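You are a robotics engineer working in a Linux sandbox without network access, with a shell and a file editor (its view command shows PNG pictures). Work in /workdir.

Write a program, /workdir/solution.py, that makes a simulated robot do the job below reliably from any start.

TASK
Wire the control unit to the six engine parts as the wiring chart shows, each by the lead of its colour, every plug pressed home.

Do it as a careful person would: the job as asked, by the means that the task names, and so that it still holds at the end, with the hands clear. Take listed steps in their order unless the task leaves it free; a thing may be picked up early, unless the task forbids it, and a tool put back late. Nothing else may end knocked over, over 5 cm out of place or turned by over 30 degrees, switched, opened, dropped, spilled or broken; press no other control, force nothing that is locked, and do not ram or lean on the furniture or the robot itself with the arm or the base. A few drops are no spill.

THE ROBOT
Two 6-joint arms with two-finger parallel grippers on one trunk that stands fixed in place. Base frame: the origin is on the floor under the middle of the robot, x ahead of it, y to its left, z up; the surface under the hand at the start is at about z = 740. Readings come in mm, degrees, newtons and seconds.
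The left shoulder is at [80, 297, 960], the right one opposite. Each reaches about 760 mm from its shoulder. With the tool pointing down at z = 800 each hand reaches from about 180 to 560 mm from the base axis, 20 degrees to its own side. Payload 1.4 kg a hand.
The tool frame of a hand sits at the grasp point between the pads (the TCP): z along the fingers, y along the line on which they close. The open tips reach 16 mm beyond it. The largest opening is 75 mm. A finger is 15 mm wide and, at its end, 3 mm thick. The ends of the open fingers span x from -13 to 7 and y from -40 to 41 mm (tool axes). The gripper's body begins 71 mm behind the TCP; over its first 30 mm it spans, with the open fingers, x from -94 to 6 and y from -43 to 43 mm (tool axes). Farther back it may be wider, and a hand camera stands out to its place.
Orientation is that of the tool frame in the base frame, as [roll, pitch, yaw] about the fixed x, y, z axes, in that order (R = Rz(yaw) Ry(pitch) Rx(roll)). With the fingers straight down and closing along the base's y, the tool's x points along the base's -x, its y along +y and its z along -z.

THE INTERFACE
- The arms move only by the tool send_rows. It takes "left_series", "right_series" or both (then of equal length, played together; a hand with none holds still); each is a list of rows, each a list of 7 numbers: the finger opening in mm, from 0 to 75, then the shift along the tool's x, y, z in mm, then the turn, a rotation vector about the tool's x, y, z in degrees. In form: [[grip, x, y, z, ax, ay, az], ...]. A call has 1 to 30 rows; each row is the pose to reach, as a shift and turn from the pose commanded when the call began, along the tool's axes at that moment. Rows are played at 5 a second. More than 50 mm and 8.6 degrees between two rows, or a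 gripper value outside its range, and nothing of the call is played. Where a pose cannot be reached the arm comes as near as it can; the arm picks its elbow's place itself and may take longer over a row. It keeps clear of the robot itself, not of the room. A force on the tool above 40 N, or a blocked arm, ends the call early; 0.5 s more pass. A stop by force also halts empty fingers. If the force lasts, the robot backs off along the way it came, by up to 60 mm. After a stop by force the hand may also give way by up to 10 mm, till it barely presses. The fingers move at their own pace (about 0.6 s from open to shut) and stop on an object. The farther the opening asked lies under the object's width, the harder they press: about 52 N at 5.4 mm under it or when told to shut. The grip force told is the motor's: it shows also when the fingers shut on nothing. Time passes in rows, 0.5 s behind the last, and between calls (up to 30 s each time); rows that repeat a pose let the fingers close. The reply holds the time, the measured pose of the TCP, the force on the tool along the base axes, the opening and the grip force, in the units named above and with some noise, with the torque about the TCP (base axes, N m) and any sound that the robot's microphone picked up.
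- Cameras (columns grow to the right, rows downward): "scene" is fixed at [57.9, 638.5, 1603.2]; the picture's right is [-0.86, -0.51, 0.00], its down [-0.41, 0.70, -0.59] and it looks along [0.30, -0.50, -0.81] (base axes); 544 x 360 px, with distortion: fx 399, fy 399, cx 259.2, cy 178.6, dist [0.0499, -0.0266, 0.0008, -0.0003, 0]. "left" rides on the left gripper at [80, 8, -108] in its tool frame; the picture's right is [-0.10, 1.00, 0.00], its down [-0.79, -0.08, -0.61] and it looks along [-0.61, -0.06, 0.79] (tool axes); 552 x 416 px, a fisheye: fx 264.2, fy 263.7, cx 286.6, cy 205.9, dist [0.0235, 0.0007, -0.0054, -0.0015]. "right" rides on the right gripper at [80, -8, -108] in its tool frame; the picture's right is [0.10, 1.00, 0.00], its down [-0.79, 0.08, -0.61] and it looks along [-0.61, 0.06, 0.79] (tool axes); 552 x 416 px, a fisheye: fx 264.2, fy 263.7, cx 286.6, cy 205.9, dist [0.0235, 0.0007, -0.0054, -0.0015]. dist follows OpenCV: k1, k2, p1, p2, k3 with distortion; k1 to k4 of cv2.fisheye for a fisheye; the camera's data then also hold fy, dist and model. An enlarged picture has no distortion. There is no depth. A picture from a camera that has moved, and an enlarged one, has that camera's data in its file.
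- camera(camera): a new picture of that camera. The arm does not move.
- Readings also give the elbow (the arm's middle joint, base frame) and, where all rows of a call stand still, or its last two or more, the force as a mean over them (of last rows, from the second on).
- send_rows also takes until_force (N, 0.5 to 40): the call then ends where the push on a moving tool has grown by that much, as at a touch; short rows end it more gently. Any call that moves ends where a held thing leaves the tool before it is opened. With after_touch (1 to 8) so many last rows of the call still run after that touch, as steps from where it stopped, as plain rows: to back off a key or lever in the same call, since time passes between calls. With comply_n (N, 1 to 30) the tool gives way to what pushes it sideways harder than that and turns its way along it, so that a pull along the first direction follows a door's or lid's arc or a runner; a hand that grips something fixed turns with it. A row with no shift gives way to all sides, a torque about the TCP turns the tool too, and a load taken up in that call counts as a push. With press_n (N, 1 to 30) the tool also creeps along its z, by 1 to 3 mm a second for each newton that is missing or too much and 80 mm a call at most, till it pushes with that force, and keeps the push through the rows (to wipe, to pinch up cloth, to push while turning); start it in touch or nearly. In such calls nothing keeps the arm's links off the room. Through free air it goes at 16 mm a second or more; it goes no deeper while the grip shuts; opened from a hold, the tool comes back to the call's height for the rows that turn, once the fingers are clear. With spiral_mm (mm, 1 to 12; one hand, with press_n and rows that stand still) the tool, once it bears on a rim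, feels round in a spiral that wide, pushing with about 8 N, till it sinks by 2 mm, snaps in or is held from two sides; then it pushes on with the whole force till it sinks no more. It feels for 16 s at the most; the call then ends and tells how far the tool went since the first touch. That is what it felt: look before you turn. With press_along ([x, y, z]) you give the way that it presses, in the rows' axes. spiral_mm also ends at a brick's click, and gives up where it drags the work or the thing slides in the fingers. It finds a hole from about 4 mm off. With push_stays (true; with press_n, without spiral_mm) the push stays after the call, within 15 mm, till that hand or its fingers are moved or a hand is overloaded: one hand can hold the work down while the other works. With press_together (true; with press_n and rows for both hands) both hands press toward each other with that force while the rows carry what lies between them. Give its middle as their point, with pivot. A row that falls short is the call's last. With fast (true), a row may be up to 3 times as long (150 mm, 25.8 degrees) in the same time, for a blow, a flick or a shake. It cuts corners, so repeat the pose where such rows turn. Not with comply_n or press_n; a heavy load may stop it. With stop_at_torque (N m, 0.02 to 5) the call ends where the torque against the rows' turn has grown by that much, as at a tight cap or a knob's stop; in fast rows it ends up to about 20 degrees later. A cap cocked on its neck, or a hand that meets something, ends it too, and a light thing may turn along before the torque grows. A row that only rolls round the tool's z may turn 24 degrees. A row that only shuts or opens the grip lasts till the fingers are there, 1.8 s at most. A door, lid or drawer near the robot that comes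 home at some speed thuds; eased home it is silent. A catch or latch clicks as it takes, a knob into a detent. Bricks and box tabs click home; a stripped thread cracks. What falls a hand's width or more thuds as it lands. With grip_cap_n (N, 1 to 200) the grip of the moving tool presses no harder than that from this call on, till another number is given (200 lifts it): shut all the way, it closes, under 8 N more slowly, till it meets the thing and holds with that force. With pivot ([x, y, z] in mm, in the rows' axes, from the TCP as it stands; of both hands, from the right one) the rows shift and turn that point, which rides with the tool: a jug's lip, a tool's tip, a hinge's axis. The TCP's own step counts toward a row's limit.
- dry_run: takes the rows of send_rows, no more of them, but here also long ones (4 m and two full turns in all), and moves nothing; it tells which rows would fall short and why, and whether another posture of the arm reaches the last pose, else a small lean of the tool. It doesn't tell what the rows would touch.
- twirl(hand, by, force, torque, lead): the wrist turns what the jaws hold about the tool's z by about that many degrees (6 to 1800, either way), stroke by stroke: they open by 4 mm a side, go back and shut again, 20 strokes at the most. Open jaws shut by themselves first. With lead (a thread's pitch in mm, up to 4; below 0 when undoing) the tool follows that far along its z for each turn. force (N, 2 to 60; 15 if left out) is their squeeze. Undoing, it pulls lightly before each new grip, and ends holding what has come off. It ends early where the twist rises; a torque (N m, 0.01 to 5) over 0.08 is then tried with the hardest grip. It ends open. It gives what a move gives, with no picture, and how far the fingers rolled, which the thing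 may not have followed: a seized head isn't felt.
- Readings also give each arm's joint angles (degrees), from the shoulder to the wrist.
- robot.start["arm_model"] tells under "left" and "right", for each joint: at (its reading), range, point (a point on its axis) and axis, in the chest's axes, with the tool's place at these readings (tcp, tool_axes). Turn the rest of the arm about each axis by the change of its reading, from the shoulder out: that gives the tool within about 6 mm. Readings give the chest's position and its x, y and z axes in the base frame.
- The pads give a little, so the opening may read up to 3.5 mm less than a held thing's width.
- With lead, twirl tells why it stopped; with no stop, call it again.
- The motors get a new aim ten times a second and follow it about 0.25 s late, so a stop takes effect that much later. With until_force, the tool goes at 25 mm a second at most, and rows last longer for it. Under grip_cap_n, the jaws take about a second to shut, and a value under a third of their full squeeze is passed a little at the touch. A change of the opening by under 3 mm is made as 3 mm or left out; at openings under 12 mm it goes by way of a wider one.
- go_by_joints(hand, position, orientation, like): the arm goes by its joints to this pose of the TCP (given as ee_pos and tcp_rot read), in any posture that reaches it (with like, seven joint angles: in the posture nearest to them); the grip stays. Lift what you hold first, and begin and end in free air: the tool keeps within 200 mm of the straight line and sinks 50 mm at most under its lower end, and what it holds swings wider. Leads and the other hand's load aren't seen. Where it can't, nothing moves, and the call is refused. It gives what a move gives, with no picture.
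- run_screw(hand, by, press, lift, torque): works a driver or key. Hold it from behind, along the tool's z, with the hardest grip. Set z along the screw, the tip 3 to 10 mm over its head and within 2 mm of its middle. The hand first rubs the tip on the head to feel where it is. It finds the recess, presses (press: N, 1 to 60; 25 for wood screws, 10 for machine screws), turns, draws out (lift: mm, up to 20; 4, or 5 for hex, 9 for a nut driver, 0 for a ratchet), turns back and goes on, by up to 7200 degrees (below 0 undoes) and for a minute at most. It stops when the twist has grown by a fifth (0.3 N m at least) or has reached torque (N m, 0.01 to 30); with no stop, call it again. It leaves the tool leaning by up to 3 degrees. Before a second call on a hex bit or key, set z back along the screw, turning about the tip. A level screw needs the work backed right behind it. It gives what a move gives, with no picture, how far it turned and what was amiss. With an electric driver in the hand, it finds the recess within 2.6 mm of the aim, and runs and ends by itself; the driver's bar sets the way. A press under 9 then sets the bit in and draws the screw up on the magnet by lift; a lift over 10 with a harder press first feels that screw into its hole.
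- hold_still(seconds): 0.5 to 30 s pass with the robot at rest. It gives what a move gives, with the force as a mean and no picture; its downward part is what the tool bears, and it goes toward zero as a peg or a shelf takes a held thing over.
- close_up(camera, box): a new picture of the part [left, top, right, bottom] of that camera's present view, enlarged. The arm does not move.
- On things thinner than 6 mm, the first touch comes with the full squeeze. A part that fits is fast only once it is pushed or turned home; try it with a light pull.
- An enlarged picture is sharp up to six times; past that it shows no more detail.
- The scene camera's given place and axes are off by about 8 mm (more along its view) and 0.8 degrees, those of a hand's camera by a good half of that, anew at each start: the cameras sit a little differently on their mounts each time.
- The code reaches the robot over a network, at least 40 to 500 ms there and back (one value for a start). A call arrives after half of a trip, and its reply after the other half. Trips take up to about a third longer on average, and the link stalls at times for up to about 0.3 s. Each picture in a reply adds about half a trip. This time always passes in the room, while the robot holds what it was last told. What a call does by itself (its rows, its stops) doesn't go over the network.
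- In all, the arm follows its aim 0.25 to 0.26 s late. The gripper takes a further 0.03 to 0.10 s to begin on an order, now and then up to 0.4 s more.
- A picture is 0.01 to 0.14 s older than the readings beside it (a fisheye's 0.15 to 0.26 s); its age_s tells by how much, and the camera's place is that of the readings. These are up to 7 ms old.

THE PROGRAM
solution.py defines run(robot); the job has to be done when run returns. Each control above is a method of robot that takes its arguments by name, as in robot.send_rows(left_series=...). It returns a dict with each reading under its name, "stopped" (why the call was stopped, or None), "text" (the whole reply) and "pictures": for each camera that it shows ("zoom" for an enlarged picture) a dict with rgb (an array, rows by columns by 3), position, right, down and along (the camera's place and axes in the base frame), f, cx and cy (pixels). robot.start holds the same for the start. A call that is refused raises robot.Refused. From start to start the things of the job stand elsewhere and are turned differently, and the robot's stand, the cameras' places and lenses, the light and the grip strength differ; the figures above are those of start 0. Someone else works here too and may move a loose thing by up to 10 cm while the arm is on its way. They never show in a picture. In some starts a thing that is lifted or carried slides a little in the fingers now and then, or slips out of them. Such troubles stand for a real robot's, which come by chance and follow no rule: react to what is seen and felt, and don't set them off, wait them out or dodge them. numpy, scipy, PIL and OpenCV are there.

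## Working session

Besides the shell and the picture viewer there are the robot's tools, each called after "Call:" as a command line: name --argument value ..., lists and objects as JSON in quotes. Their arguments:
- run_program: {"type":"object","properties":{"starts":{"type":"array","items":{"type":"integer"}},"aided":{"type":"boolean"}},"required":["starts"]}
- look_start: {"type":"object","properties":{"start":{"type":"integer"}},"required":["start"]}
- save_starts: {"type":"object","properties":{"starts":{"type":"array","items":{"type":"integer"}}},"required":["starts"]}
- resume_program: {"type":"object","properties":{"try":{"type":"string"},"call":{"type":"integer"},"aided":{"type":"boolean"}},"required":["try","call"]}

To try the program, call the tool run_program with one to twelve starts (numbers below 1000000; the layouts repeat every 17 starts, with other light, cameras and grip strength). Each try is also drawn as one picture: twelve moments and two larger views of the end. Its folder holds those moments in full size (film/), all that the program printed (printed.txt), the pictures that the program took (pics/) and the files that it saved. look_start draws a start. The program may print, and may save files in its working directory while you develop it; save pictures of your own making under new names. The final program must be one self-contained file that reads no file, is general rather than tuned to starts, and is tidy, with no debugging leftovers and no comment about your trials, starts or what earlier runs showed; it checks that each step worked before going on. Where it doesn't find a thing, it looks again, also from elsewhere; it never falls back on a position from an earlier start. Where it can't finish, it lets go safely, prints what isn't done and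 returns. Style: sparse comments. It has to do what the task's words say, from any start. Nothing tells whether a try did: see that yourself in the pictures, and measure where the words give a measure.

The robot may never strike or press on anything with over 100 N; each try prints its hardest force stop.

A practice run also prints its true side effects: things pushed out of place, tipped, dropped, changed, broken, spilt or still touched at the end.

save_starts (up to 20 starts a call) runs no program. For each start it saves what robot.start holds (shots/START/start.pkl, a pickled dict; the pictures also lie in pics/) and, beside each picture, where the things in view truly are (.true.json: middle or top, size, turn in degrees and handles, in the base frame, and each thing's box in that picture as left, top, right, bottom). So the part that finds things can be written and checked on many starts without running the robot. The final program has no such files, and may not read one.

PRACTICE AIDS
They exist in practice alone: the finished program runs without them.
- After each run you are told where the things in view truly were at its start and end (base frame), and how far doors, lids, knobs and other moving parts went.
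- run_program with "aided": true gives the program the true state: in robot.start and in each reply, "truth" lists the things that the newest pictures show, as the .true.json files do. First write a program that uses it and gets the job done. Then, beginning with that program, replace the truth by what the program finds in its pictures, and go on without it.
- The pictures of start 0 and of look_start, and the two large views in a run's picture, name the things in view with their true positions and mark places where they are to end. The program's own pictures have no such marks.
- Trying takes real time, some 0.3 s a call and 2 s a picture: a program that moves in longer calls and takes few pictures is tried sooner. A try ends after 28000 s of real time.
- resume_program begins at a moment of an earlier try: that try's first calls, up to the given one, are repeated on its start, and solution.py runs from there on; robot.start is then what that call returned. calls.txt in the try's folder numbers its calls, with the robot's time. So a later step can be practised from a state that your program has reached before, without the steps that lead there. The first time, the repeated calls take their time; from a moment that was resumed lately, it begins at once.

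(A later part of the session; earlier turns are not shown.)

```bash
cd /workdir && cat src/f_room.py src/g_map.py src/h_find.py
```

```text
# ---------------------------------------------------------------- what the hands must keep clear of

BENCH_BOXES = [((8, -445, -46), (125, 445, -40)), ((14, -400, -40), (120, 400, 35)), ((20, -420, -40), (120, 400, 54)),
               ((30, -290, -40), (100, -226, 68)), ((36, 336, -40), (100, 392, 128)), ((140, -230, -46), (300, 230, 500))]
BENCH_BOXES += [((0, y - 12, -9), (14, y + 12, 9)) for y in SOCKETS.values()]
ROBOT_BOX = ((-300, -450, 0), (160, 450, 905))
MOTOR_RADIUS = 40.
STRAND = ((-36, 0), (-48, -2), (-60, -6), (-72, -13), (-84, -22), (-96, -31), (-108, -38))


def gripper_points(width):
    """Points on the hand's surface, fingertips first."""
    points = []
    for z in (16, 11, 5, -3, -12, -20, -32, -45, -54, -62):
        far, thick = (np.interp(-z, [-cut[0] for cut in FINGER], [cut[k] for cut in FINGER]) for k in (1, 2))
        points += [(x, side * (width / 2 + y), z) for side in (1, -1) for y in (0, thick)
                   for x in np.linspace(7, far, 3 if z > -15 else 6)]
    for (x0, y0, z0), (x1, y1, z1) in (((-94, -44, -210), (7, 44, -70)), CAMERA_BODY):
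        points += list(np.mgrid[x0:x1:5j, y0:y1:5j, z0:z1:5j].reshape(3, -1).T)
    return np.array(points)


class Room:
    """The fixed things round the hands, and the plugs that are home."""

    def __init__(self, calibration):
        self.calibration, self.seated, self.hands = calibration, {}, {}

    @property
    def bench(self):
        return self.calibration.bench

    def socket(self, name, gap=0.):
        """A plug's pose with its body this far from the socket."""
        return self.bench @ frame(p=(-BODY[0] - gap, SOCKETS[name], 0))

    def free_sockets(self, colour):
        return [name for name in CHART[colour] if name not in self.seated]

    def on_table(self, place, height=0.):
        """A place on the map as a point in the base frame."""
        return apply(self.bench, (*place, height - SOCKET_HEIGHT))

    def mapped(self, point):
        return apply(inv(self.bench), point)[..., :2]

    def seated_plugs(self):
        return [frame(p=(-BODY[0], SOCKETS[name], 0)) for name in self.seated]

    def hand(self, T, width):
        if width not in self.hands:
            self.hands[width] = gripper_points(width)
        return apply(T, self.hands[width])

    def clearance(self, arm, T, width):
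        """The gap between the hand and the room; the fingers alone may come down to the table."""
        points, motor = self.hand(T, round(width)), arm.motor(T)
        gap = min(box_distance(points, *ROBOT_BOX).min(), points[-250:, 2].min() - TABLE - 4, motor[2] - MOTOR_RADIUS - TABLE, 40)
        if self.bench is None:
            return gap
        points, motor = apply(inv(self.bench), points), apply(inv(self.bench), motor)
        boxes = np.array(BENCH_BOXES + [((-36, SOCKETS[name] - 10, -7), (0, SOCKETS[name] + 10, 7)) for name in self.seated])
        return min(box_distance(points[points[:, 0] > -90, None], boxes[:, 0], boxes[:, 1]).min(initial=gap),
                   box_distance(motor, boxes[:, 0], boxes[:, 1]).min() - MOTOR_RADIUS)

    def strands(self, names=None):
        """Points (bench frame) on the cables that hang from these sockets, or from all that hold a plug."""
        return np.reshape([(x, SOCKETS[name], z) for name in names or self.seated for x, z in STRAND], (-1, 3))

    def strand_gap(self, T):
        """The gap between the open fingers and the hanging cables."""
        fingers = apply(inv(self.bench), self.hand(T, 34)[:-250])
        return norm(fingers[:, None] - self.strands()).min(initial=100)

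    def overhang(self, places, names=None):
        """How far these places on the map are from lying under a hanging cable."""
        return norm(np.reshape(places, (-1, 1, 2)) - self.strands(names)[:, :2]).min(initial=100)

    def above(self, arm, T, level, back):
        """Joint angles for a pose raised toward a level, drawn in to the shoulder where reach runs out."""
        near = self.bench is not None and apply(inv(self.bench), T[:3, 3])[0] > -120
        rise, inward = max(TABLE + level - T[2, 3], 0), unit((arm.base - T[:3, 3]) * (1, 1, 0))
        for share in (1, .8, .6, .4, .2) if rise or back * near else ():
            for pull in (0, 25, 50, 80):
                q = arm.solve(shifted(T, Z * rise * share - X * back * near + inward * min(pull, rise * share / 2)))
                if arm.room(q) > 2 * DEG:
                    return [q]
        return []

    def route(self, arm, goal, width, heights):
        """Joint angles that lead to the goal: up to the first height, across to the second, and down."""
        start, end = arm.pose, arm.solve(goal)
        needed = min(12, self.clearance(arm, start, width) - 1, self.clearance(arm, goal, width) - 1)
        lowest = min(start[2, 3], goal[2, 3], TABLE + min(heights) - 20) - 2
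        routes = []
        for extra in (0, 40, 90, 150):
            for back in (0, 35, 80):
                path = self.above(arm, start, heights[0] + extra, back) + self.above(arm, goal, heights[1] + extra, back) + [end]
                poses = [arm.true_pose(q) for a, b in zip([arm.q] + path, path) for q in arm.steps(a, b, 20)]
                margin = min(min(self.clearance(arm, T, width) - needed, T[2, 3] - lowest) for T in poses)
                if margin >= 0:
                    return path
                routes.append((margin, path))
        margin, path = max(routes, key=lambda route: route[0])
        if margin < min(-6, -needed):
            raise Trouble(f'no clear way for the {arm.name} arm')
        return path


# ---------------------------------------------------------------- leads on the table

CELL = 2.
CELLS = np.moveaxis(np.mgrid[-380:140:CELL, -680:680:CELL], 0, -1)
NEAR_EDGE, TABLE_END = -305., 615.
CABLE_RADIUS = 2.3
LEAD = 490.
STRIDE = 5.
# The way in which a thin cable shifts the wood's colour, and how far that may be off, in degrees.
TINTS = {'red': (-15, 22), 'orange': (36, 22), 'yellow': (100, 25), 'green': (165, 30), 'blue': (245, 35), 'white': (243, 30)}


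def edge_gap(places):
    return np.minimum(places[..., 0] - NEAR_EDGE, TABLE_END - np.abs(places[..., 1]))


def bench_gap(places):
    return box_distance(places, (0, -452), (400, 452))


def on_map(image, places):
    return sample(image, (places[..., 1::-1] - CELLS[0, 0, ::-1]) / CELL)


def distances(mask):
    return CELL * cv2.distanceTransform(np.uint8(~mask), cv2.DIST_L2, 3).clip(0, 200)


def bearing(v):
    return np.arctan2(v[..., 1], v[..., 0])


def compass(angle):
    return np.stack([np.cos(angle), np.sin(angle)], -1)


def disc(radius):
    r = int(radius / CELL + 1)
    weights = ramp(norm(np.moveaxis(np.mgrid[-r:r + 1, -r:r + 1], 0, -1)) * CELL, radius + 1, radius - 1)
    return (weights / weights.sum()).astype(np.float32)


def tints(rgb):
    """How much each pixel of a flat picture is tinted toward each lead's colour, against the wood round it."""
    logs, wood = np.log(np.maximum(rgb, 0) + 8), np.float32(likeness(rgb, 'wood') > .9)[..., None]
    ground = cv2.GaussianBlur(np.dstack([logs * wood, wood]), (0, 0), 9) + 1e-3 * np.r_[np.log(WOOD + 8), 1]
    red, green, blue = np.moveaxis(cv2.GaussianBlur(logs, (0, 0), .6) - ground[..., :3] / ground[..., 3:], -1, 0)
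    way, size = np.arctan2(green - blue, red - green), np.hypot(green - blue, red - green)
    masks = {colour: ramp(size, .07, .26) * ramp(np.abs(wrap(way - angle * DEG)), (off + 10) * DEG, (off - 6) * DEG)
             for colour, (angle, off) in TINTS.items()}
    masks['white'] *= ramp(red + green, -.1, .15)
    masks['blue'] *= ramp(red - blue, -.25, -.6) * ramp(red, 0, -.15)
    return {colour: np.float32(mask) for colour, mask in masks.items()}


def trace(mask, start, headings, length):
    """The smooth path from a plug's middle that keeps best to a cable."""
    ridge = cv2.GaussianBlur(mask, (0, 0), .9)
    ridge = np.minimum(1.3 * ridge, 1) - .5 * cv2.GaussianBlur(mask, (0, 0), 4)
    bends = np.array([0, 5, -5, 11, -11, 20, -20]) * DEG
    paths, scores = np.tile(start[:2], (len(headings), 1, 1)), np.zeros(len(headings))
    for step in range(int(length / STRIDE)):
        options = bends[:3] if step < 5 else bends
        ahead = (headings[:, None] + options).ravel()
        places = paths[:, -1].repeat(len(options), 0) + STRIDE * compass(ahead)
        gains = (scores[:, None] - 2.5 * options ** 2).ravel() + on_map(ridge, places) * (step > 3)
        order = np.argsort(-gains)
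        _, first = np.unique(np.rint(np.c_[places / 2.5, wrap(ahead) / .15])[order] @ (1e6, 1e3, 1), return_index=True)
        keep = order[np.sort(first)[:500]]
        paths, headings, scores = np.concatenate([paths[keep // len(options)], places[keep, None]], 1), ahead[keep], gains[keep]
    return paths[0]


class Survey:
    """The table from above, in the bench frame, pieced together from wide pictures."""

    def __init__(self, room):
        self.room, self.range = room, np.full(CELLS.shape[:2], 620.)
        self.cables, self.bodies = ({colour: np.zeros(CELLS.shape[:2], np.float32) for colour in CHART} for _ in range(2))

    def add(self, view):
        T = inv(view.pose) @ self.room.bench
        points = apply(T, np.dstack([CELLS, np.full(CELLS.shape[:2], CABLE_RADIUS - SOCKET_HEIGHT)]))
        nearer = (norm(points) < self.range) & (np.minimum(edge_gap(CELLS), bench_gap(CELLS)) > -5)
        nearer[nearer] = view.sees(points[nearer], 6.)
        rgb, eye = sample(view.rgb, view.project(points)), inv(T)[:3, 3]
        self.range[nearer] = norm(points)[nearer]
        for colour, tint in tints(rgb).items():
            body = likeness(rgb, colour) * (ramp(tint, .2, .6) if colour == 'white' else 1)
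            for name in set(CHART[colour]) & set(self.room.seated):
                plug = np.array([-BODY[0], SOCKETS[name]])
                body[norm(CELLS - plug - (plug - eye[:2]) * SOCKET_HEIGHT / eye[2]) < 24] = 0
            self.cables[colour][nearer], self.bodies[colour][nearer] = tint[nearer], body[nearer]

    def blobs(self, colour):
        """Where plugs of a colour may lie, the likeliest first."""
        mask = self.bodies[colour]
        full = cv2.filter2D(mask, -1, disc(10)) - .6 * np.maximum(cv2.filter2D(mask, -1, disc(34)) - .3, 0)
        full = cv2.GaussianBlur(full, (0, 0), 1.5)
        peaks = (full == cv2.dilate(full, np.ones((11, 11), np.uint8))) & (full > .4)
        return sorted(zip(full[peaks], CELLS[peaks]), key=lambda blob: -blob[0])

    def clutter(self, colours):
        return np.max([self.cables[colour] for colour in colours] + [np.zeros_like(self.range, np.float32)], 0)

    def gaps(self, colours):
        """How far each place is from leads of these colours."""
        count, labels, stats, _ = cv2.connectedComponentsWithStats(np.uint8(self.clutter(colours) > .5))
        return distances((labels > 0) & (stats[labels, cv2.CC_STAT_AREA] > 12))

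    def legs(self, colour):
        """From each loose plug of a colour, the path of its cable to a little past the middle."""
        mask, found = self.cables[colour], []
        for full, place in self.blobs(colour)[:4]:
            path = trace(mask, place, np.arange(0, 360, 10) * DEG, LEAD / 2 + 15)
            found.append((full + on_map(mask, path[5:30]).mean(), path))
        found.sort(key=lambda leg: -leg[0])
        log('legs', colour, [(score, path[0]) for score, path in found if score > .9])
        return [path for score, path in found if score > 1][:len(self.room.free_sockets(colour))]


# ---------------------------------------------------------------- finding loose plugs

def attitude(T):
    """A plug's heading, pitch and roll, with whichever face is up taken as its top."""
    heading, pitch, roll = Rotation.from_matrix(T[:3, :3]).as_euler('ZYX')
    return heading, pitch, wrap(2 * roll) / 2


def underside(T):
    return T[2, 3] - np.abs(T[2, :3]) @ (BODY - 1.5) - 1.5


ALONG = -5.
BESIDE = np.stack(np.meshgrid(np.arange(-44., 36, 2), (1, -1), (13., 16, 19, 22), (-4.5, 3, 9), indexing='ij'), -1)
BESIDE = np.stack([BESIDE[..., 0], BESIDE[..., 1] * BESIDE[..., 2], BESIDE[..., 3]], -1)


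class Plug:
    """A loose plug, and what lies beside it, as seen in enlarged pictures."""

    def __init__(self, colour, place):
        self.colour, self.place, self.pose, self.sights = colour, place, None, []

    def look(self, arm, reach):
        """Looks for the plug within reach of its last place and tells whether it is there."""
        camera = arm.pose @ arm.mount
        view = arm.zoom(apply(inv(camera), self.place), 38 + reach)
        starts, fits = list(match_lying(view, self.place, self.colour, reach)), []
        if self.pose is not None:
            T = inv(camera) @ self.pose
            starts.append(Patch(view, T[:3, 3], self.colour).match(T, 4))
        for (score, T), bonus in zip(starts, (.1, 0, .05)):
            fit, share = fit_plug(view, T, self.colour, [4, 4, 4, .08, .08, .1])
            fits.append((score + share + bonus, score, share, camera @ fit))
        _, score, share, pose = max(fits, key=lambda fit: fit[0])
        log('inspect', self.colour, score, share, pose[:3, 3], np.array(attitude(pose)) / DEG)
        if score + share < .55 or share < .35:
            return False
        if self.pose is not None and (norm(pose[:3, 3] - self.place) > 12 or pose[:3, 0] @ self.pose[:3, 0] < .9):
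            self.sights = []
        self.pose, self.place = pose, pose[:3, 3]
        points = apply(frame(about(2, heading_of(pose)), self.place), BESIDE.reshape(-1, 3))
        inside, own, eye = apply(inv(camera), points), apply(inv(pose), points), apply(inv(pose), camera[:3, 3])
        rgb = sample(view.rgb, view.project(inside))
        filled = np.max([likeness(rgb, colour) for colour in (*CHART, 'dark')], 0) > .5
        behind = own + 3 * (own - eye)
        seen = view.sees(inside, 1.5) & ~np.any([hidden(behind, eye, solid, 1.5) for solid in (BODY_SOLID, TAIL_SOLID, NOSE_SOLID)], 0)
        self.sights.append(np.where(seen, filled, 2).reshape(BESIDE.shape[:-1]))
        return True

    def landing(self):
        """How crowded the plug is, where along it the fingers best come down, and how much higher they must stay."""
        filled = (np.min(self.sights, 0) == 1).mean(2).max(1)
        x = BESIDE[:, 0, 0, 0, 0] - ALONG
        crowding, offset = min((filled[np.abs(x - offset) < 8, 1:].max() + .2 * bool(offset) + abs(offset) / 200, offset)
                               for offset in (0, -10, -18, -28, 12, 20, 28))
        return crowding, offset, 4. * (filled[(x > min(offset, 0) - 8) & (x < max(offset, 0) + 8), 0].max() > .3)

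    def covered(self):
        """Whether a cable may lie over the plug's front."""
        return (np.min(self.sights, 0) == 1)[np.abs(BESIDE[:, 0, 0, 0, 0] - 8) < 16, ..., 1:].mean() > .03
```

```bash
cd /workdir && cat src/i_plan.py src/j_lay.py
```

```text
# ---------------------------------------------------------------- choosing grasps

OPENING = 34.
NOSE = X * 20
TIPS = np.array([(x, y, 16) for x in (7, -4.3) for y in (-OPENING / 2, OPENING / 2)])


def on_edge(pose):
    return abs(attitude(pose)[2]) > 42 * DEG


def slant_of(pose):
    """How far a plug is rolled from lying squarely, flat or on edge."""
    roll = attitude(pose)[2]
    return roll - np.copysign(np.pi / 2, roll) * on_edge(pose)


class Grasp:
    """A way to take a plug by its sides: the tool tilted back over the cable or, reversed, over the nose."""

    def __init__(self, tilt, reverse, lean):
        self.tilt, self.reverse, self.lean = tilt * DEG, reverse, lean * DEG
        self.cost = abs(tilt - 31) / 8 + abs(lean) / 8
        flat = lying(X, 0)
        self.held = inv(self.tool(flat)) @ flat @ frame(about(0, self.lean))
        self.name = tilt, reverse, lean

    def tool(self, pose):
        heading, pitch, _ = attitude(pose)
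        roll = np.clip(slant_of(pose), -25 * DEG, 25 * DEG)
        R = about(2, heading) @ about(1, pitch) @ about(0, roll + self.lean) @ tool_axes(np.pi * self.reverse, self.tilt)
        place = apply(pose, X * ALONG) - R[:, 2] * 9
        return frame(R, (*place[:2], underside(pose) + 1.2 - (TIPS @ R[2]).min()))


class Roll:
    """A way to take a plug that lies on edge: the upper finger of a leaning hand tips it over into the jaws."""

    WIDTH = 22.

    def __init__(self, tilt, lean):
        self.upright = Grasp(tilt, False, 0)
        self.tilt, self.reverse, self.lean = tilt * DEG, False, lean * DEG
        self.cost, self.held = self.upright.cost + 1 + abs(abs(lean) - 33) / 5, self.upright.held
        self.tip = np.array([7, np.sign(lean) * self.WIDTH / 2, 16])
        self.name = tilt, 'roll', lean

    def tool(self, pose):
        heading, pitch, _ = attitude(pose)
        axes = about(2, heading) @ about(1, pitch)
        R = axes @ about(0, self.lean) @ tool_axes(0, self.tilt)
        top = pose[:3, 3] + axes @ about(0, slant_of(pose)) @ (-6.5, -np.sign(self.lean), BODY[1])
        return frame(R, top - R @ self.tip)

    def sweep(self, pose):
        """The angle through which the plug turns till it lies square to the jaws."""
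        return np.pi / 2 - abs(self.lean) + np.sign(self.lean) * slant_of(pose)

    def stroke(self, pose):
        """The fingertip's way across the table meanwhile."""
        return about(2, heading_of(pose)) @ Y * np.sign(self.lean) * 19 * self.sweep(pose)


ROLLS = [Roll(tilt, side * lean) for tilt in (31, 38, 23) for lean in (33, 38, 28) for side in (1, -1)]
GRASPS = sorted((Grasp(tilt, reverse, lean) for tilt in (31, 38, 23, 12) for reverse in (False, True) for lean in (0, 10, -10, 20, -20)),
                key=lambda grasp: grasp.cost)
FORWARD = [grasp for grasp in GRASPS if not grasp.reverse and not grasp.lean]


def relaxed(place, other):
    """How a plug comes to lie at a place, with its lead looping toward the robot and on to its other end."""
    gap = min(norm((place - other)[:2]), LEAD - 60) / 2
    bend = (place + other) / 2 - X * np.sqrt((LEAD / 2) ** 2 - gap ** 2)
    return lying(place, np.arctan2(place[1] - bend[1], place[0] - bend[0]))


class Planner:
    def __init__(self, room, arms):
        self.room, self.arms, self.known = room, arms, {}

    def reaches(self, arm, T, margin=4.):
        return min(arm.room(arm.solve(shifted(T, Z * rise))) for rise in (0, 48)) > margin * DEG

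    def leeway(self, arm, grasp, pose, margin=4.):
        """The hand's clearance as it takes a plug so; there is none where the arm does not reach."""
        poses = [grasp.tool(pose)] + ([grasp.upright.tool(pose)] if grasp in ROLLS else [])
        if not all(self.reaches(arm, T, margin) for T in poses):
            return -np.inf
        return min(self.room.clearance(arm, T, OPENING) for T in poses)

    def serves(self, arm, name, held, margin=6.):
        """Whether the arm can press a plug held like this into that socket."""
        T = self.room.socket(name) @ inv(held)
        q = arm.solve(T)
        pressing = arm.leaning(q, apply(held, NOSE), self.room.bench[:3, 0] * 28)
        return (arm.room(q) > margin * DEG and arm.room(pressing) > -4 * DEG and arm.room(arm.solve(shifted(T, -58 * X))) > (margin - 4) * DEG
                and self.room.clearance(arm, T, OPENING) > -2 and self.room.clearance(arm, T, 2 * BODY[1]) > -1)

    def servers(self, *names):
        if names not in self.known:
            self.known[names] = [(arm, grasp) for arm in self.arms for grasp in FORWARD
                                 if any(self.serves(arm, name, grasp.held) for name in names)]
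        return self.known[names]

    def within_reach(self, servers, pose, swings=(0, 25, -25)):
        """Whether one of these arms can take a plug that lies about so."""
        return any(all(self.reaches(arm, grasp.tool(pose @ frame(about(2, swing * DEG)))) for swing in swings) for arm, grasp in servers)

    def outlooks(self, name, active):
        """Arms and tool poses from which a socket is seen from aside."""
        for slant in (60, 45, 25):
            for arm in (active, active.partner):
                for heading in np.array([-slant, slant]) * arm.side * DEG:
                    eye = apply(self.room.socket(name), (*-195 * compass(heading), 175))
                    for tilt in (20, 30, 40):
                        R = tool_axes(heading_of(self.room.bench) + heading, tilt * DEG)
                        T = frame(R, eye - R @ arm.mount[:3, 3])
                        if arm.room(arm.solve(T)) > 4 * DEG and self.room.clearance(arm, T, 75) > 15:
                            yield arm, T
                            break

    def options(self, plug, other):
        """Ways to take a plug: their cost, the arm, the grasp and the socket, or None to lay it down anew."""
        names, later = self.room.free_sockets(plug.colour), {}
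        for name in names:
            socket, rest = self.room.socket(name, 30)[:3, 3], [free for free in names if free != name]
            later[name] = norm(socket - plug.place) / 400
            if rest and other is not None:
                bend = apply(plug.pose, -X * LEAD / 2)
                sweep, passed = (wrap(bearing(point - bend) - heading_of(plug.pose)) for point in (socket, other.place))
                crossed = (passed > 0) == (SOCKETS[name] > SOCKETS[rest[0]])
                later[name] += (1.5 * crossed + 5 * ramp(sweep * np.sign(passed) - abs(passed), -15 * DEG, 0) + 4 * ramp(norm(socket - other.place), 280, 420)
                                + 3 * (not self.within_reach(self.servers(*rest), other.pose, (0, 10, -10))) - 2 * other.landing()[0]
                                + 5 * ramp(self.room.overhang(self.room.mapped(apply(other.pose, [0 * X, 30 * X])), [name]), 30, 10))
        crowding = 8 * plug.landing()[0]
        for arm in self.arms:
            for grasp in GRASPS + ROLLS * bool(on_edge(plug.pose)):
                T, gap = grasp.tool(plug.pose), self.leeway(arm, grasp, plug.pose)
                if gap < 2:
                    continue
                cost = (crowding + grasp.cost + 3 * ramp(gap, 10, 2) + 2 * ramp(arm.room(arm.solve(T)), 15 * DEG, 0)
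                        + 5 * ramp(self.room.strand_gap(T), 18, 4))
                if grasp in ROLLS:
                    cost += 12 * ramp(grasp.sweep(plug.pose), 50 * DEG, 100 * DEG) - 2
                for name in names if not grasp.reverse and on_edge(plug.pose) == (grasp in ROLLS) else ():
                    if self.serves(arm, name, grasp.held):
                        stretch = ramp(arm.room(arm.solve(self.room.socket(name) @ inv(grasp.held))), 25 * DEG, 0)
                        yield cost + later[name] + 2 * stretch, arm, grasp, name
                yield cost + 12 + 3 * grasp.reverse, arm, grasp, None

    def way_out(self, arm, pose):
        """The shift that draws a held plug out from under a hanging cable, or None if it lies free."""
        places = self.room.mapped(apply(pose, np.outer(np.linspace(-25, 22, 8), X)))
        if self.room.overhang(places) > 7:
            return None
        ways = [np.r_[length * compass(angle * DEG), 5] for angle in range(90, 271, 30) for length in (35, 55)]
        ways = [way for way in ways if self.room.clearance(arm, shifted(arm.pose, way), OPENING) > 3 and self.reaches(arm, shifted(arm.pose, way), 0)]
        return max(ways, key=lambda way: min(self.room.overhang(places + way[:2]), 35) - 12 * unit(way) @ pose[:3, 0], default=None)

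    def resting_place(self, arm, plug, held, other, gaps, earlier):
        """Where this arm should lay a plug so that it can be taken straight to a socket.

        gaps is the free room on the table and earlier the places where the plug lay badly before."""
        names, bench = self.room.free_sockets(plug.colour), self.room.bench
        servers, goal = self.servers(*names), np.mean([self.room.socket(name)[:3, 3] for name in names], 0)
        strands = np.array([SOCKETS[name] for name in self.room.seated] + [1e3])
        loops = [loop_area(colour) for colour in CHART if not self.room.free_sockets(colour)]
        choices = []
        for spot in np.mgrid[-175:-69:15, -450:451:15, 0:1].reshape(3, -1).T:
            place = apply(bench, spot)
            pose = relaxed(place, other)
            free = np.mean([on_map(gaps, self.room.mapped(apply(pose, X * x))) for x in (-15, 0, 12)])
            cost = (4 * ramp(free, 36, 10) + 3 * ramp(np.abs(strands - spot[1]).min(), 50, 20) + abs(spot[0] + 90) / 60
                    + norm(place - goal) / 400 + 20 * ramp(norm(place - other), 300, 420) + 2 * ramp(norm(place - other), 70, 30)
                    + 2 * sum(ramp(norm(spot[:2] - before), 90, 20) for before in earlier[:-1])
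                    + 4 * sum(ramp(box_distance(spot[:2], *loop), 30, -15) for loop in loops))
            choices += [(cost + abs(swing) / 15, pose, swing) for swing in (0, 25, -25, 50, -50, 80, -80)]
        fallback = None
        for _, pose, swing in sorted(choices, key=lambda choice: choice[0]):
            heading = heading_of(pose) + swing * DEG
            for pitch in (0, 12 * DEG):
                laid = lying(pose[:3, 3], heading, pitch, np.pi / 2 * (abs(held[1, 1]) < .7))
                T = max((laid @ frame(about(0, flip)) @ inv(held) for flip in (0, np.pi)), key=lambda T: -T[2, 2])
                if self.reaches(arm, T) and self.room.clearance(arm, T, OPENING) > 6:
                    fallback = T if fallback is None else fallback
                    if self.within_reach(servers, lying(pose[:3, 3], heading_of(pose) + swing * DEG / 2)):
                        return T
                    break
        if fallback is None:
            raise Trouble(f'no place to lay the {plug.colour} plug')
        return fallback


# ---------------------------------------------------------------- moving leads by their cables

ORDER = ['red', 'blue', 'green', 'yellow', 'white', 'orange']
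PINCH_OPENING = 22.
PINCH_POINT = np.array([2., 0, 13])
HAIRPIN = 225.
SPLAY = 33.
Move = namedtuple('Move', 'colour pinch path plugs passing')


def loop_area(colour):
    """The part of the map that a lead needs for being wired."""
    ys = [SOCKETS[name] for name in CHART[colour]]
    return (-np.sqrt(LEAD ** 2 - np.ptp(ys) ** 2) / 2 + 10, min(ys) - 20), (0, max(ys) + 20)


def within(places, area):
    return ramp(box_distance(places, *area), 10, -40)


def covered(view, room, colour, stretch):
    """Over what length a stretch of cable is hidden in an enlarged picture. A plug counts as half hidden."""
    if len(stretch) < 5:
        return 4.
    across = unit(np.gradient(stretch, axis=0))[:, ::-1] * (1, -1)
    places = stretch[:, None] + np.arange(-8, 8.1, .5)[:, None] * across[:, None]
    points = apply(inv(view.pose) @ room.bench, np.dstack([places, np.full(places.shape[:2], 4 - SOCKET_HEIGHT)]))
    widths = gaussian_filter1d(likeness(sample(view.rgb, view.project(points)), colour).sum(1), 1)
    return ramp(widths, .7 * min(np.percentile(widths, 70), 10) + .1, 0).sum()


def dangling(room, arm, stops):
    """Joint angles that hold a cable at these points and headings, the tool swung outward as far as needed."""
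    path = []
    for point, heading in stops:
        azimuth = bearing(point - arm.base)
        for swing in (*range(0, 56, 5), -10, -20):
            R = tool_axes(azimuth, swing * DEG) @ about(2, azimuth - heading)
            T = frame(R, point - R @ PINCH_POINT)
            q = arm.solve(T)
            if arm.room(q) > (8 if 0 <= swing < 40 else 4) * DEG and room.clearance(arm, T, PINCH_OPENING) > 8:
                path.append(q)
                break
        else:
            return None
    return path


def levelled(arm, start, end):
    """Joint angles from start to end on which a swinging hand does not dip."""
    shares = np.linspace(0, 1, 5)
    poses = [arm.true_pose(start + (end - start) * share) for share in shares]
    heights = np.array([apply(T, PINCH_POINT)[2] for T in poses])
    dips = np.maximum(np.interp(shares, (0, 1), heights[[0, -1]]) - heights, 0)
    return [arm.solve(shifted(T, Z * dip)) for T, dip in zip(poses, dips)][1:]


class Pinch:
    """A way to take a lead by its cable, so many steps along a leg from the plug."""

    def __init__(self, room, arm, leg, step, heading, tilt, plugs):
        self.arm, self.shape, self.length = arm, leg[step - 2:step + 3], step * STRIDE
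        self.place, self.point = leg[step], room.on_table(leg[step])
        self.heading, self.toward = heading_of(room.bench) + heading, unit(room.on_table(plugs) - self.point)
        self.angle = wrap(bearing(self.toward) - self.heading)
        R = tool_axes(self.heading, tilt)
        corner = (7, 0, 16) if tilt > 0 else (-4.3, 0, 16)
        self.pose = frame(R, self.point - R @ corner - np.sign(tilt) * 4 * np.r_[compass(self.heading), 0])


class Layouts:
    """Every way to lay a lead out: where the pinch ends, and the heading from there to the plugs."""

    def __init__(self, length, splay):
        grid = np.mgrid[-280:36:15, -590:591:15, 0:360:10].reshape(3, -1).T
        end, heading = grid[:, :2].astype(float), wrap(grid[:, 2] * DEG)
        keep = (box_distance(end + (length + 15) * compass(heading), (-255, -570), (-50, 570)) < 0) & (bench_gap(end) > 45)
        self.length, self.end, self.heading = length, end[keep], heading[keep]
        self.plugs = self.places(length + np.array([-30, -5, 20]), (-splay - 12, -splay + 10, splay - 10, splay + 12))
        self.whole = np.concatenate([self.plugs, self.places(np.linspace(0, length - 50, 6), (-.8 * splay, .8 * splay))], 1)
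        self.middle = self.plugs.mean(1)
        self.exposure = (2 * ramp(np.minimum(edge_gap(self.whole), bench_gap(self.whole)).min(1), 30, 0)
                         + 5 * ramp(edge_gap(self.plugs).min(1), 55, 10))

    def places(self, alongs, sides):
        ahead, left = compass(self.heading), compass(self.heading + np.pi / 2)
        return np.stack([self.end + along * ahead + side * left for along in alongs for side in sides], 1)

    def in_base(self, room, along):
        return self.places([along], [0])[:, 0] @ room.bench[:2, :2].T + room.bench[:2, 3]

    def overlap(self, gaps):
        near = ramp(on_map(gaps, self.whole), 25, 5)
        return near.mean(1) + near.max(1) / 2


class Mover:
    """Plans how a loose lead is lifted by its middle and laid out elsewhere, or the free end of one that is plugged in."""

    def __init__(self, planner, survey):
        self.planner, self.room, self.survey = planner, planner.room, survey
        self.legs = {colour: survey.legs(colour) for colour in CHART if self.room.free_sockets(colour)}
        self.loose = [colour for colour, legs in self.legs.items() if legs and len(self.room.free_sockets(colour)) == 2]

    def course(self, colour):
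        """A loose lead's legs from their plugs' noses on, in steps of a millimetre."""
        for leg in self.legs[colour]:
            leg = np.r_[[leg[0] + unit(leg[0] - leg[4]) * NOSE[0]], leg]
            lengths = np.r_[0, NOSE[0] + STRIDE * np.arange(len(leg) - 1)]
            yield np.stack([np.interp(np.arange(lengths[-1]), lengths, axis) for axis in leg.T], -1)

    def crossings(self, a, b):
        """Where two leads meet, with the stretch of each one's cable round that place."""
        def stretch(leg, k):
            return leg[max(k - 25, 48):k + 26] if k > 44 else []

        found = []
        for one in self.course(a):
            radii = np.interp(np.arange(len(one)), (0, 10, 30, 36), (3, 7, 7, 1.25))
            for two in self.course(b):
                apart = norm(one[:, None] - two) - radii[:, None] - radii
                while apart.min() < 0:
                    i, j = np.unravel_index(apart.argmin(), apart.shape)
                    if all(norm(one[i] - place) > 20 for place, _, _ in found):
                        found.append((one[i], stretch(one, i), stretch(two, j)))
                    apart[max(i - 30, 0):i + 31] = np.inf
        return found

    def must_cross(self, colour):
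        """The last leads wait at the right: one from the start, the other before any loop blocks the middle."""
        earlier = self.earlier(colour)
        return bool(earlier) and (colour == ORDER[-1] or colour == ORDER[-2] and loop_area(earlier[0])[0][1] < 0)

    def earlier(self, colour):
        return [other for other in ORDER[:ORDER.index(colour)] if other in self.legs]

    def needed(self, colour):
        """The parts of the map that a waiting lead has to keep out of, the most pressing first."""
        areas = [loop_area(other) for other in self.earlier(colour)]
        return [((-400, areas[-1][0][1]), (200, 700))] if self.must_cross(colour) else areas

    def blockers(self, colour):
        """The loose leads that have to go before this one is wired."""
        shares = {other: within(np.vstack(self.legs[other]), self.needed(other)[0] if self.must_cross(other) else loop_area(colour)).mean()
                  for other in reversed(ORDER) if other in self.loose and other != colour}
        log('blockers', [share for share in shares.items() if share[1] > 0])
        return [other for other, share in shares.items() if share > .2]

    def pinches(self, arm, colour, avoid):
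        """The best pinch with the plugs to the tool's left, and the best with them to its right, and their costs."""
        own, gaps = self.survey.cables[colour], self.survey.gaps(set(CHART) - {colour})
        wanted, span = (LEAD / 2, 170) if colour in self.loose else (90, 70)
        sites = []
        for leg in self.legs[colour]:
            seen = on_map(own, leg)
            for step in range(9, len(leg) - 2):
                place, off, along = leg[step], abs(step * STRIDE - wanted), bearing(leg[step + 2] - leg[step - 2])
                if off <= span and seen[step - 2:step + 3].mean() > .45 and seen[5:step].mean() > .5:
                    beside = leg[step - 1:step + 2, None] + np.array([-15, -10, 10, 15])[:, None] * compass(along + np.pi / 2)
                    sites.append((off / 20 + 9 * ramp(on_map(gaps, place), 24, 8) + 5 * on_map(own, beside).max()
                                  + 9 * ramp(min(edge_gap(place), bench_gap(place) - 6), 14, 2) + 6 * ramp(self.room.overhang(place), 45, 15)
                                  + 4 * sum(norm(place - other) < 25 for other in avoid), leg, step, along))
        best, plugs = {}, np.mean([leg[0] for leg in self.legs[colour]], 0)
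        for cost, leg, step, along in sorted(sites, key=lambda site: site[0]):
            for heading in (along, along + np.pi):
                for tilt in (10, 2, 20, 30, -8, -16):
                    pinch, price = Pinch(self.room, arm, leg, step, heading, tilt * DEG, plugs), cost + abs(tilt - 10) / 20
                    if (price < best.get(pinch.angle > 0, [np.inf])[0] and self.planner.reaches(arm, pinch.pose, 3)
                            and self.room.clearance(arm, pinch.pose, PINCH_OPENING) > 5):
                        best[pinch.angle > 0] = price, pinch
        return best.values()

    def peel(self, pinch, length):
        """Stops that lift a lead off the table without dragging its plugs far."""
        for share in (1, .6, .3, 0):
            stops = [(pinch.point + pinch.toward * length * ahead * share + Z * min(length + 78, 370) * rise, pinch.heading)
                     for ahead, rise in ((0, .12), (.2, .4), (.45, .7), (.65, 1))]
            for (point, _), gap in zip(stops, (35, 60, 70, 70)):
                point[0] = np.clip(point[0], self.room.bench[0, 3] + NEAR_EDGE + gap, self.room.bench[0, 3] - gap)
            if dangling(self.room, pinch.arm, stops):
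                return stops
        return None

    def laying(self, pinch, angle, top, end, heading, length):
        """Stops from the lifted lead on: across, then down and backward so that it comes to lie straight."""
        heading, end = heading_of(self.room.bench) + heading, self.room.on_table(end)
        down = [(end + np.r_[compass(heading) * ahead, rise], heading - angle) for ahead, rise in
                ((length + 15, top[2] - TABLE), (length + 15, length + 40), (.72 * length, .92 * length), (.36 * length, .62 * length),
                 (.1 * length, .25 * length), (0, 12))]
        azimuths = [bearing(top + (down[0][0] - top) * k / 3 - pinch.arm.base) for k in range(4)]
        twists = wrap(np.array([pinch.heading - azimuths[0], down[0][1] - azimuths[3]]))
        return [(top + (down[0][0] - top) * k / 3, azimuths[k] + np.interp(k, (0, 3), twists)) for k in (1, 2)] + down

    def layout_cost(self, colour, layouts, staged):
        """The cost of lying so: ready to be wired, or waiting clear of the leads that come earlier."""
        others, earlier = set(CHART) - {colour}, self.earlier(colour)
        gaps, middle = self.survey.gaps(others), layouts.middle
        sockets = np.array([(-35, SOCKETS[name]) for name in self.room.free_sockets(colour)])
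        far = norm(middle[:, None] - sockets)
        cost = layouts.exposure + (2 if staged else 4) * layouts.overlap(gaps) + 6 * layouts.overlap(self.survey.gaps(earlier))
        if not staged:
            needed = [within(layouts.whole, area).mean(1) for area in self.needed(colour)] + [0 * cost]
            away = (layouts.whole[..., 1].mean(1) + TABLE_END) / 80 if self.must_cross(colour) else far.mean(1) / 400
            return (cost + away + 14 * needed[0] + 12 * np.max(needed, 0) + 2 * ramp(on_map(gaps, layouts.end), 40, 10)
                    + 3 * ramp(edge_gap(layouts.whole).min(1), 45, 5))
        room = on_map(gaps, layouts.plugs)
        cost += (6 * ramp(room, 24, 2).mean(1) + 2 * ramp(room.min(1), 20, 0) + 4 * ramp(layouts.plugs[..., 0].max(1), -60, -20)
                 + 2 * ramp(np.abs(layouts.heading), 45 * DEG, 120 * DEG) + 8 * ramp(far.max(1), 280, 580) + far.min(1) / 200)
        for other in others - set(self.legs):
            cost += 10 * ramp(box_distance(layouts.plugs, *loop_area(other)).min(1), 30, -15)
        for name in set(CHART[colour]) & set(self.room.seated):
            start, slack = np.array([-60, SOCKETS[name]]), LEAD - layouts.length
            cost += (50 * ramp(np.maximum(norm(middle - start) + 40, norm(layouts.end - start)), slack - 110, slack - 60)
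                     + 3 * ramp(norm(middle - start) - norm(layouts.end - start), 0, -layouts.length)
                     + 5 * ramp(np.abs(middle[:, 1] - start[1]), 80, 30))
        return cost

    def passing_cost(self, colour, layouts, arm):
        """The cost of lying so that this arm can take the lead over."""
        gaps = self.survey.gaps(set(CHART) - {colour})
        reach = layouts.in_base(self.room, 0) - arm.base[:2]
        return (6 + layouts.exposure + 3 * layouts.overlap(gaps) + 4 * ramp(on_map(gaps, layouts.end), 40, 10)
                + 30 * ramp(np.abs(norm(reach) - 340), 90, 120) + 30 * ramp(-arm.side * bearing(reach), 44 * DEG, 54 * DEG))

    def wirable(self, colour, middle, heading):
        """Whether plugs that lie so can be taken straight to their sockets."""
        names = sorted(self.room.free_sockets(colour), key=SOCKETS.get)
        places = [middle + side * SPLAY * (len(names) - 1) * compass(heading + np.pi / 2) for side in (-1, 1)]
        return all(self.planner.within_reach(self.planner.servers(name), lying(self.room.on_table(place), heading_of(self.room.bench) + heading), (0, 15, -15))
                   for name, place in zip(names, places))

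    def routes(self, pinch, layouts, costs, whole, limit):
        """For each side to which the lead may be laid, the layouts that the arm seems to reach, the cheapest first."""
        arm, found = pinch.arm, []
        flips = whole and layouts.length < HAIRPIN + 32 and abs(np.sin(pinch.angle)) > .7
        reaches = [layouts.in_base(self.room, along) - arm.base[:2] for along in (0, layouts.length + 15)]
        for angle, extra in ((pinch.angle, 0), (-pinch.angle, 1))[:1 + flips]:
            possible = np.all([(np.abs(norm(reach) - middle) < span) & (arm.side * bearing(reach) > -55 * DEG)
                               & (np.abs(wrap(layouts.heading - angle - bearing(reach))) < 110 * DEG)
                               for reach, middle, span in zip(reaches, (340, 380), (125, 190))], 0)
            found += [(costs[index] + extra, index, angle) for index in np.nonzero(possible & (costs + extra < limit))[0]]
        return sorted(found)[:2500]

    def plan(self, colour, staged, may_pass, avoid):
        """The best move of a lead, or None. It may end short of its aim, where the other arm takes the lead over."""
        best, lowest, whole = None, 36, colour in self.loose
        for arm in self.planner.arms:
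            for price, pinch in self.pinches(arm, colour, avoid):
                length = HAIRPIN + abs(pinch.length - LEAD / 2) if whole else pinch.length
                lift = self.peel(pinch, length)
                if not lift:
                    continue
                layouts = Layouts(length, SPLAY * whole)
                for passing in (False, True)[:1 + (may_pass and whole)]:
                    costs = self.passing_cost(colour, layouts, arm.partner) if passing else self.layout_cost(colour, layouts, staged)
                    for cost, index, angle in self.routes(pinch, layouts, costs + price * (1 - .5 * passing), whole, lowest):
                        end, heading, middle = layouts.end[index], layouts.heading[index], layouts.middle[index]
                        path = ((passing or not staged or self.wirable(colour, middle, heading))
                                and dangling(self.room, arm, self.laying(pinch, angle, lift[-1][0], end, heading, length)[::-1]))
                        if path:
                            pinch.goal = end, heading / DEG, length, price, cost, pinch.angle / DEG, angle / DEG
                            best, lowest = Move(colour, pinch, dangling(self.room, arm, lift) + path[::-1], middle, passing), cost
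                            break
        return best

    def idle(self, move):
        """Whether a move would leave a lead about where it is."""
        return not move.passing and norm(np.mean([leg[0] for leg in self.legs[move.colour]], 0) - move.plugs) < 40
```

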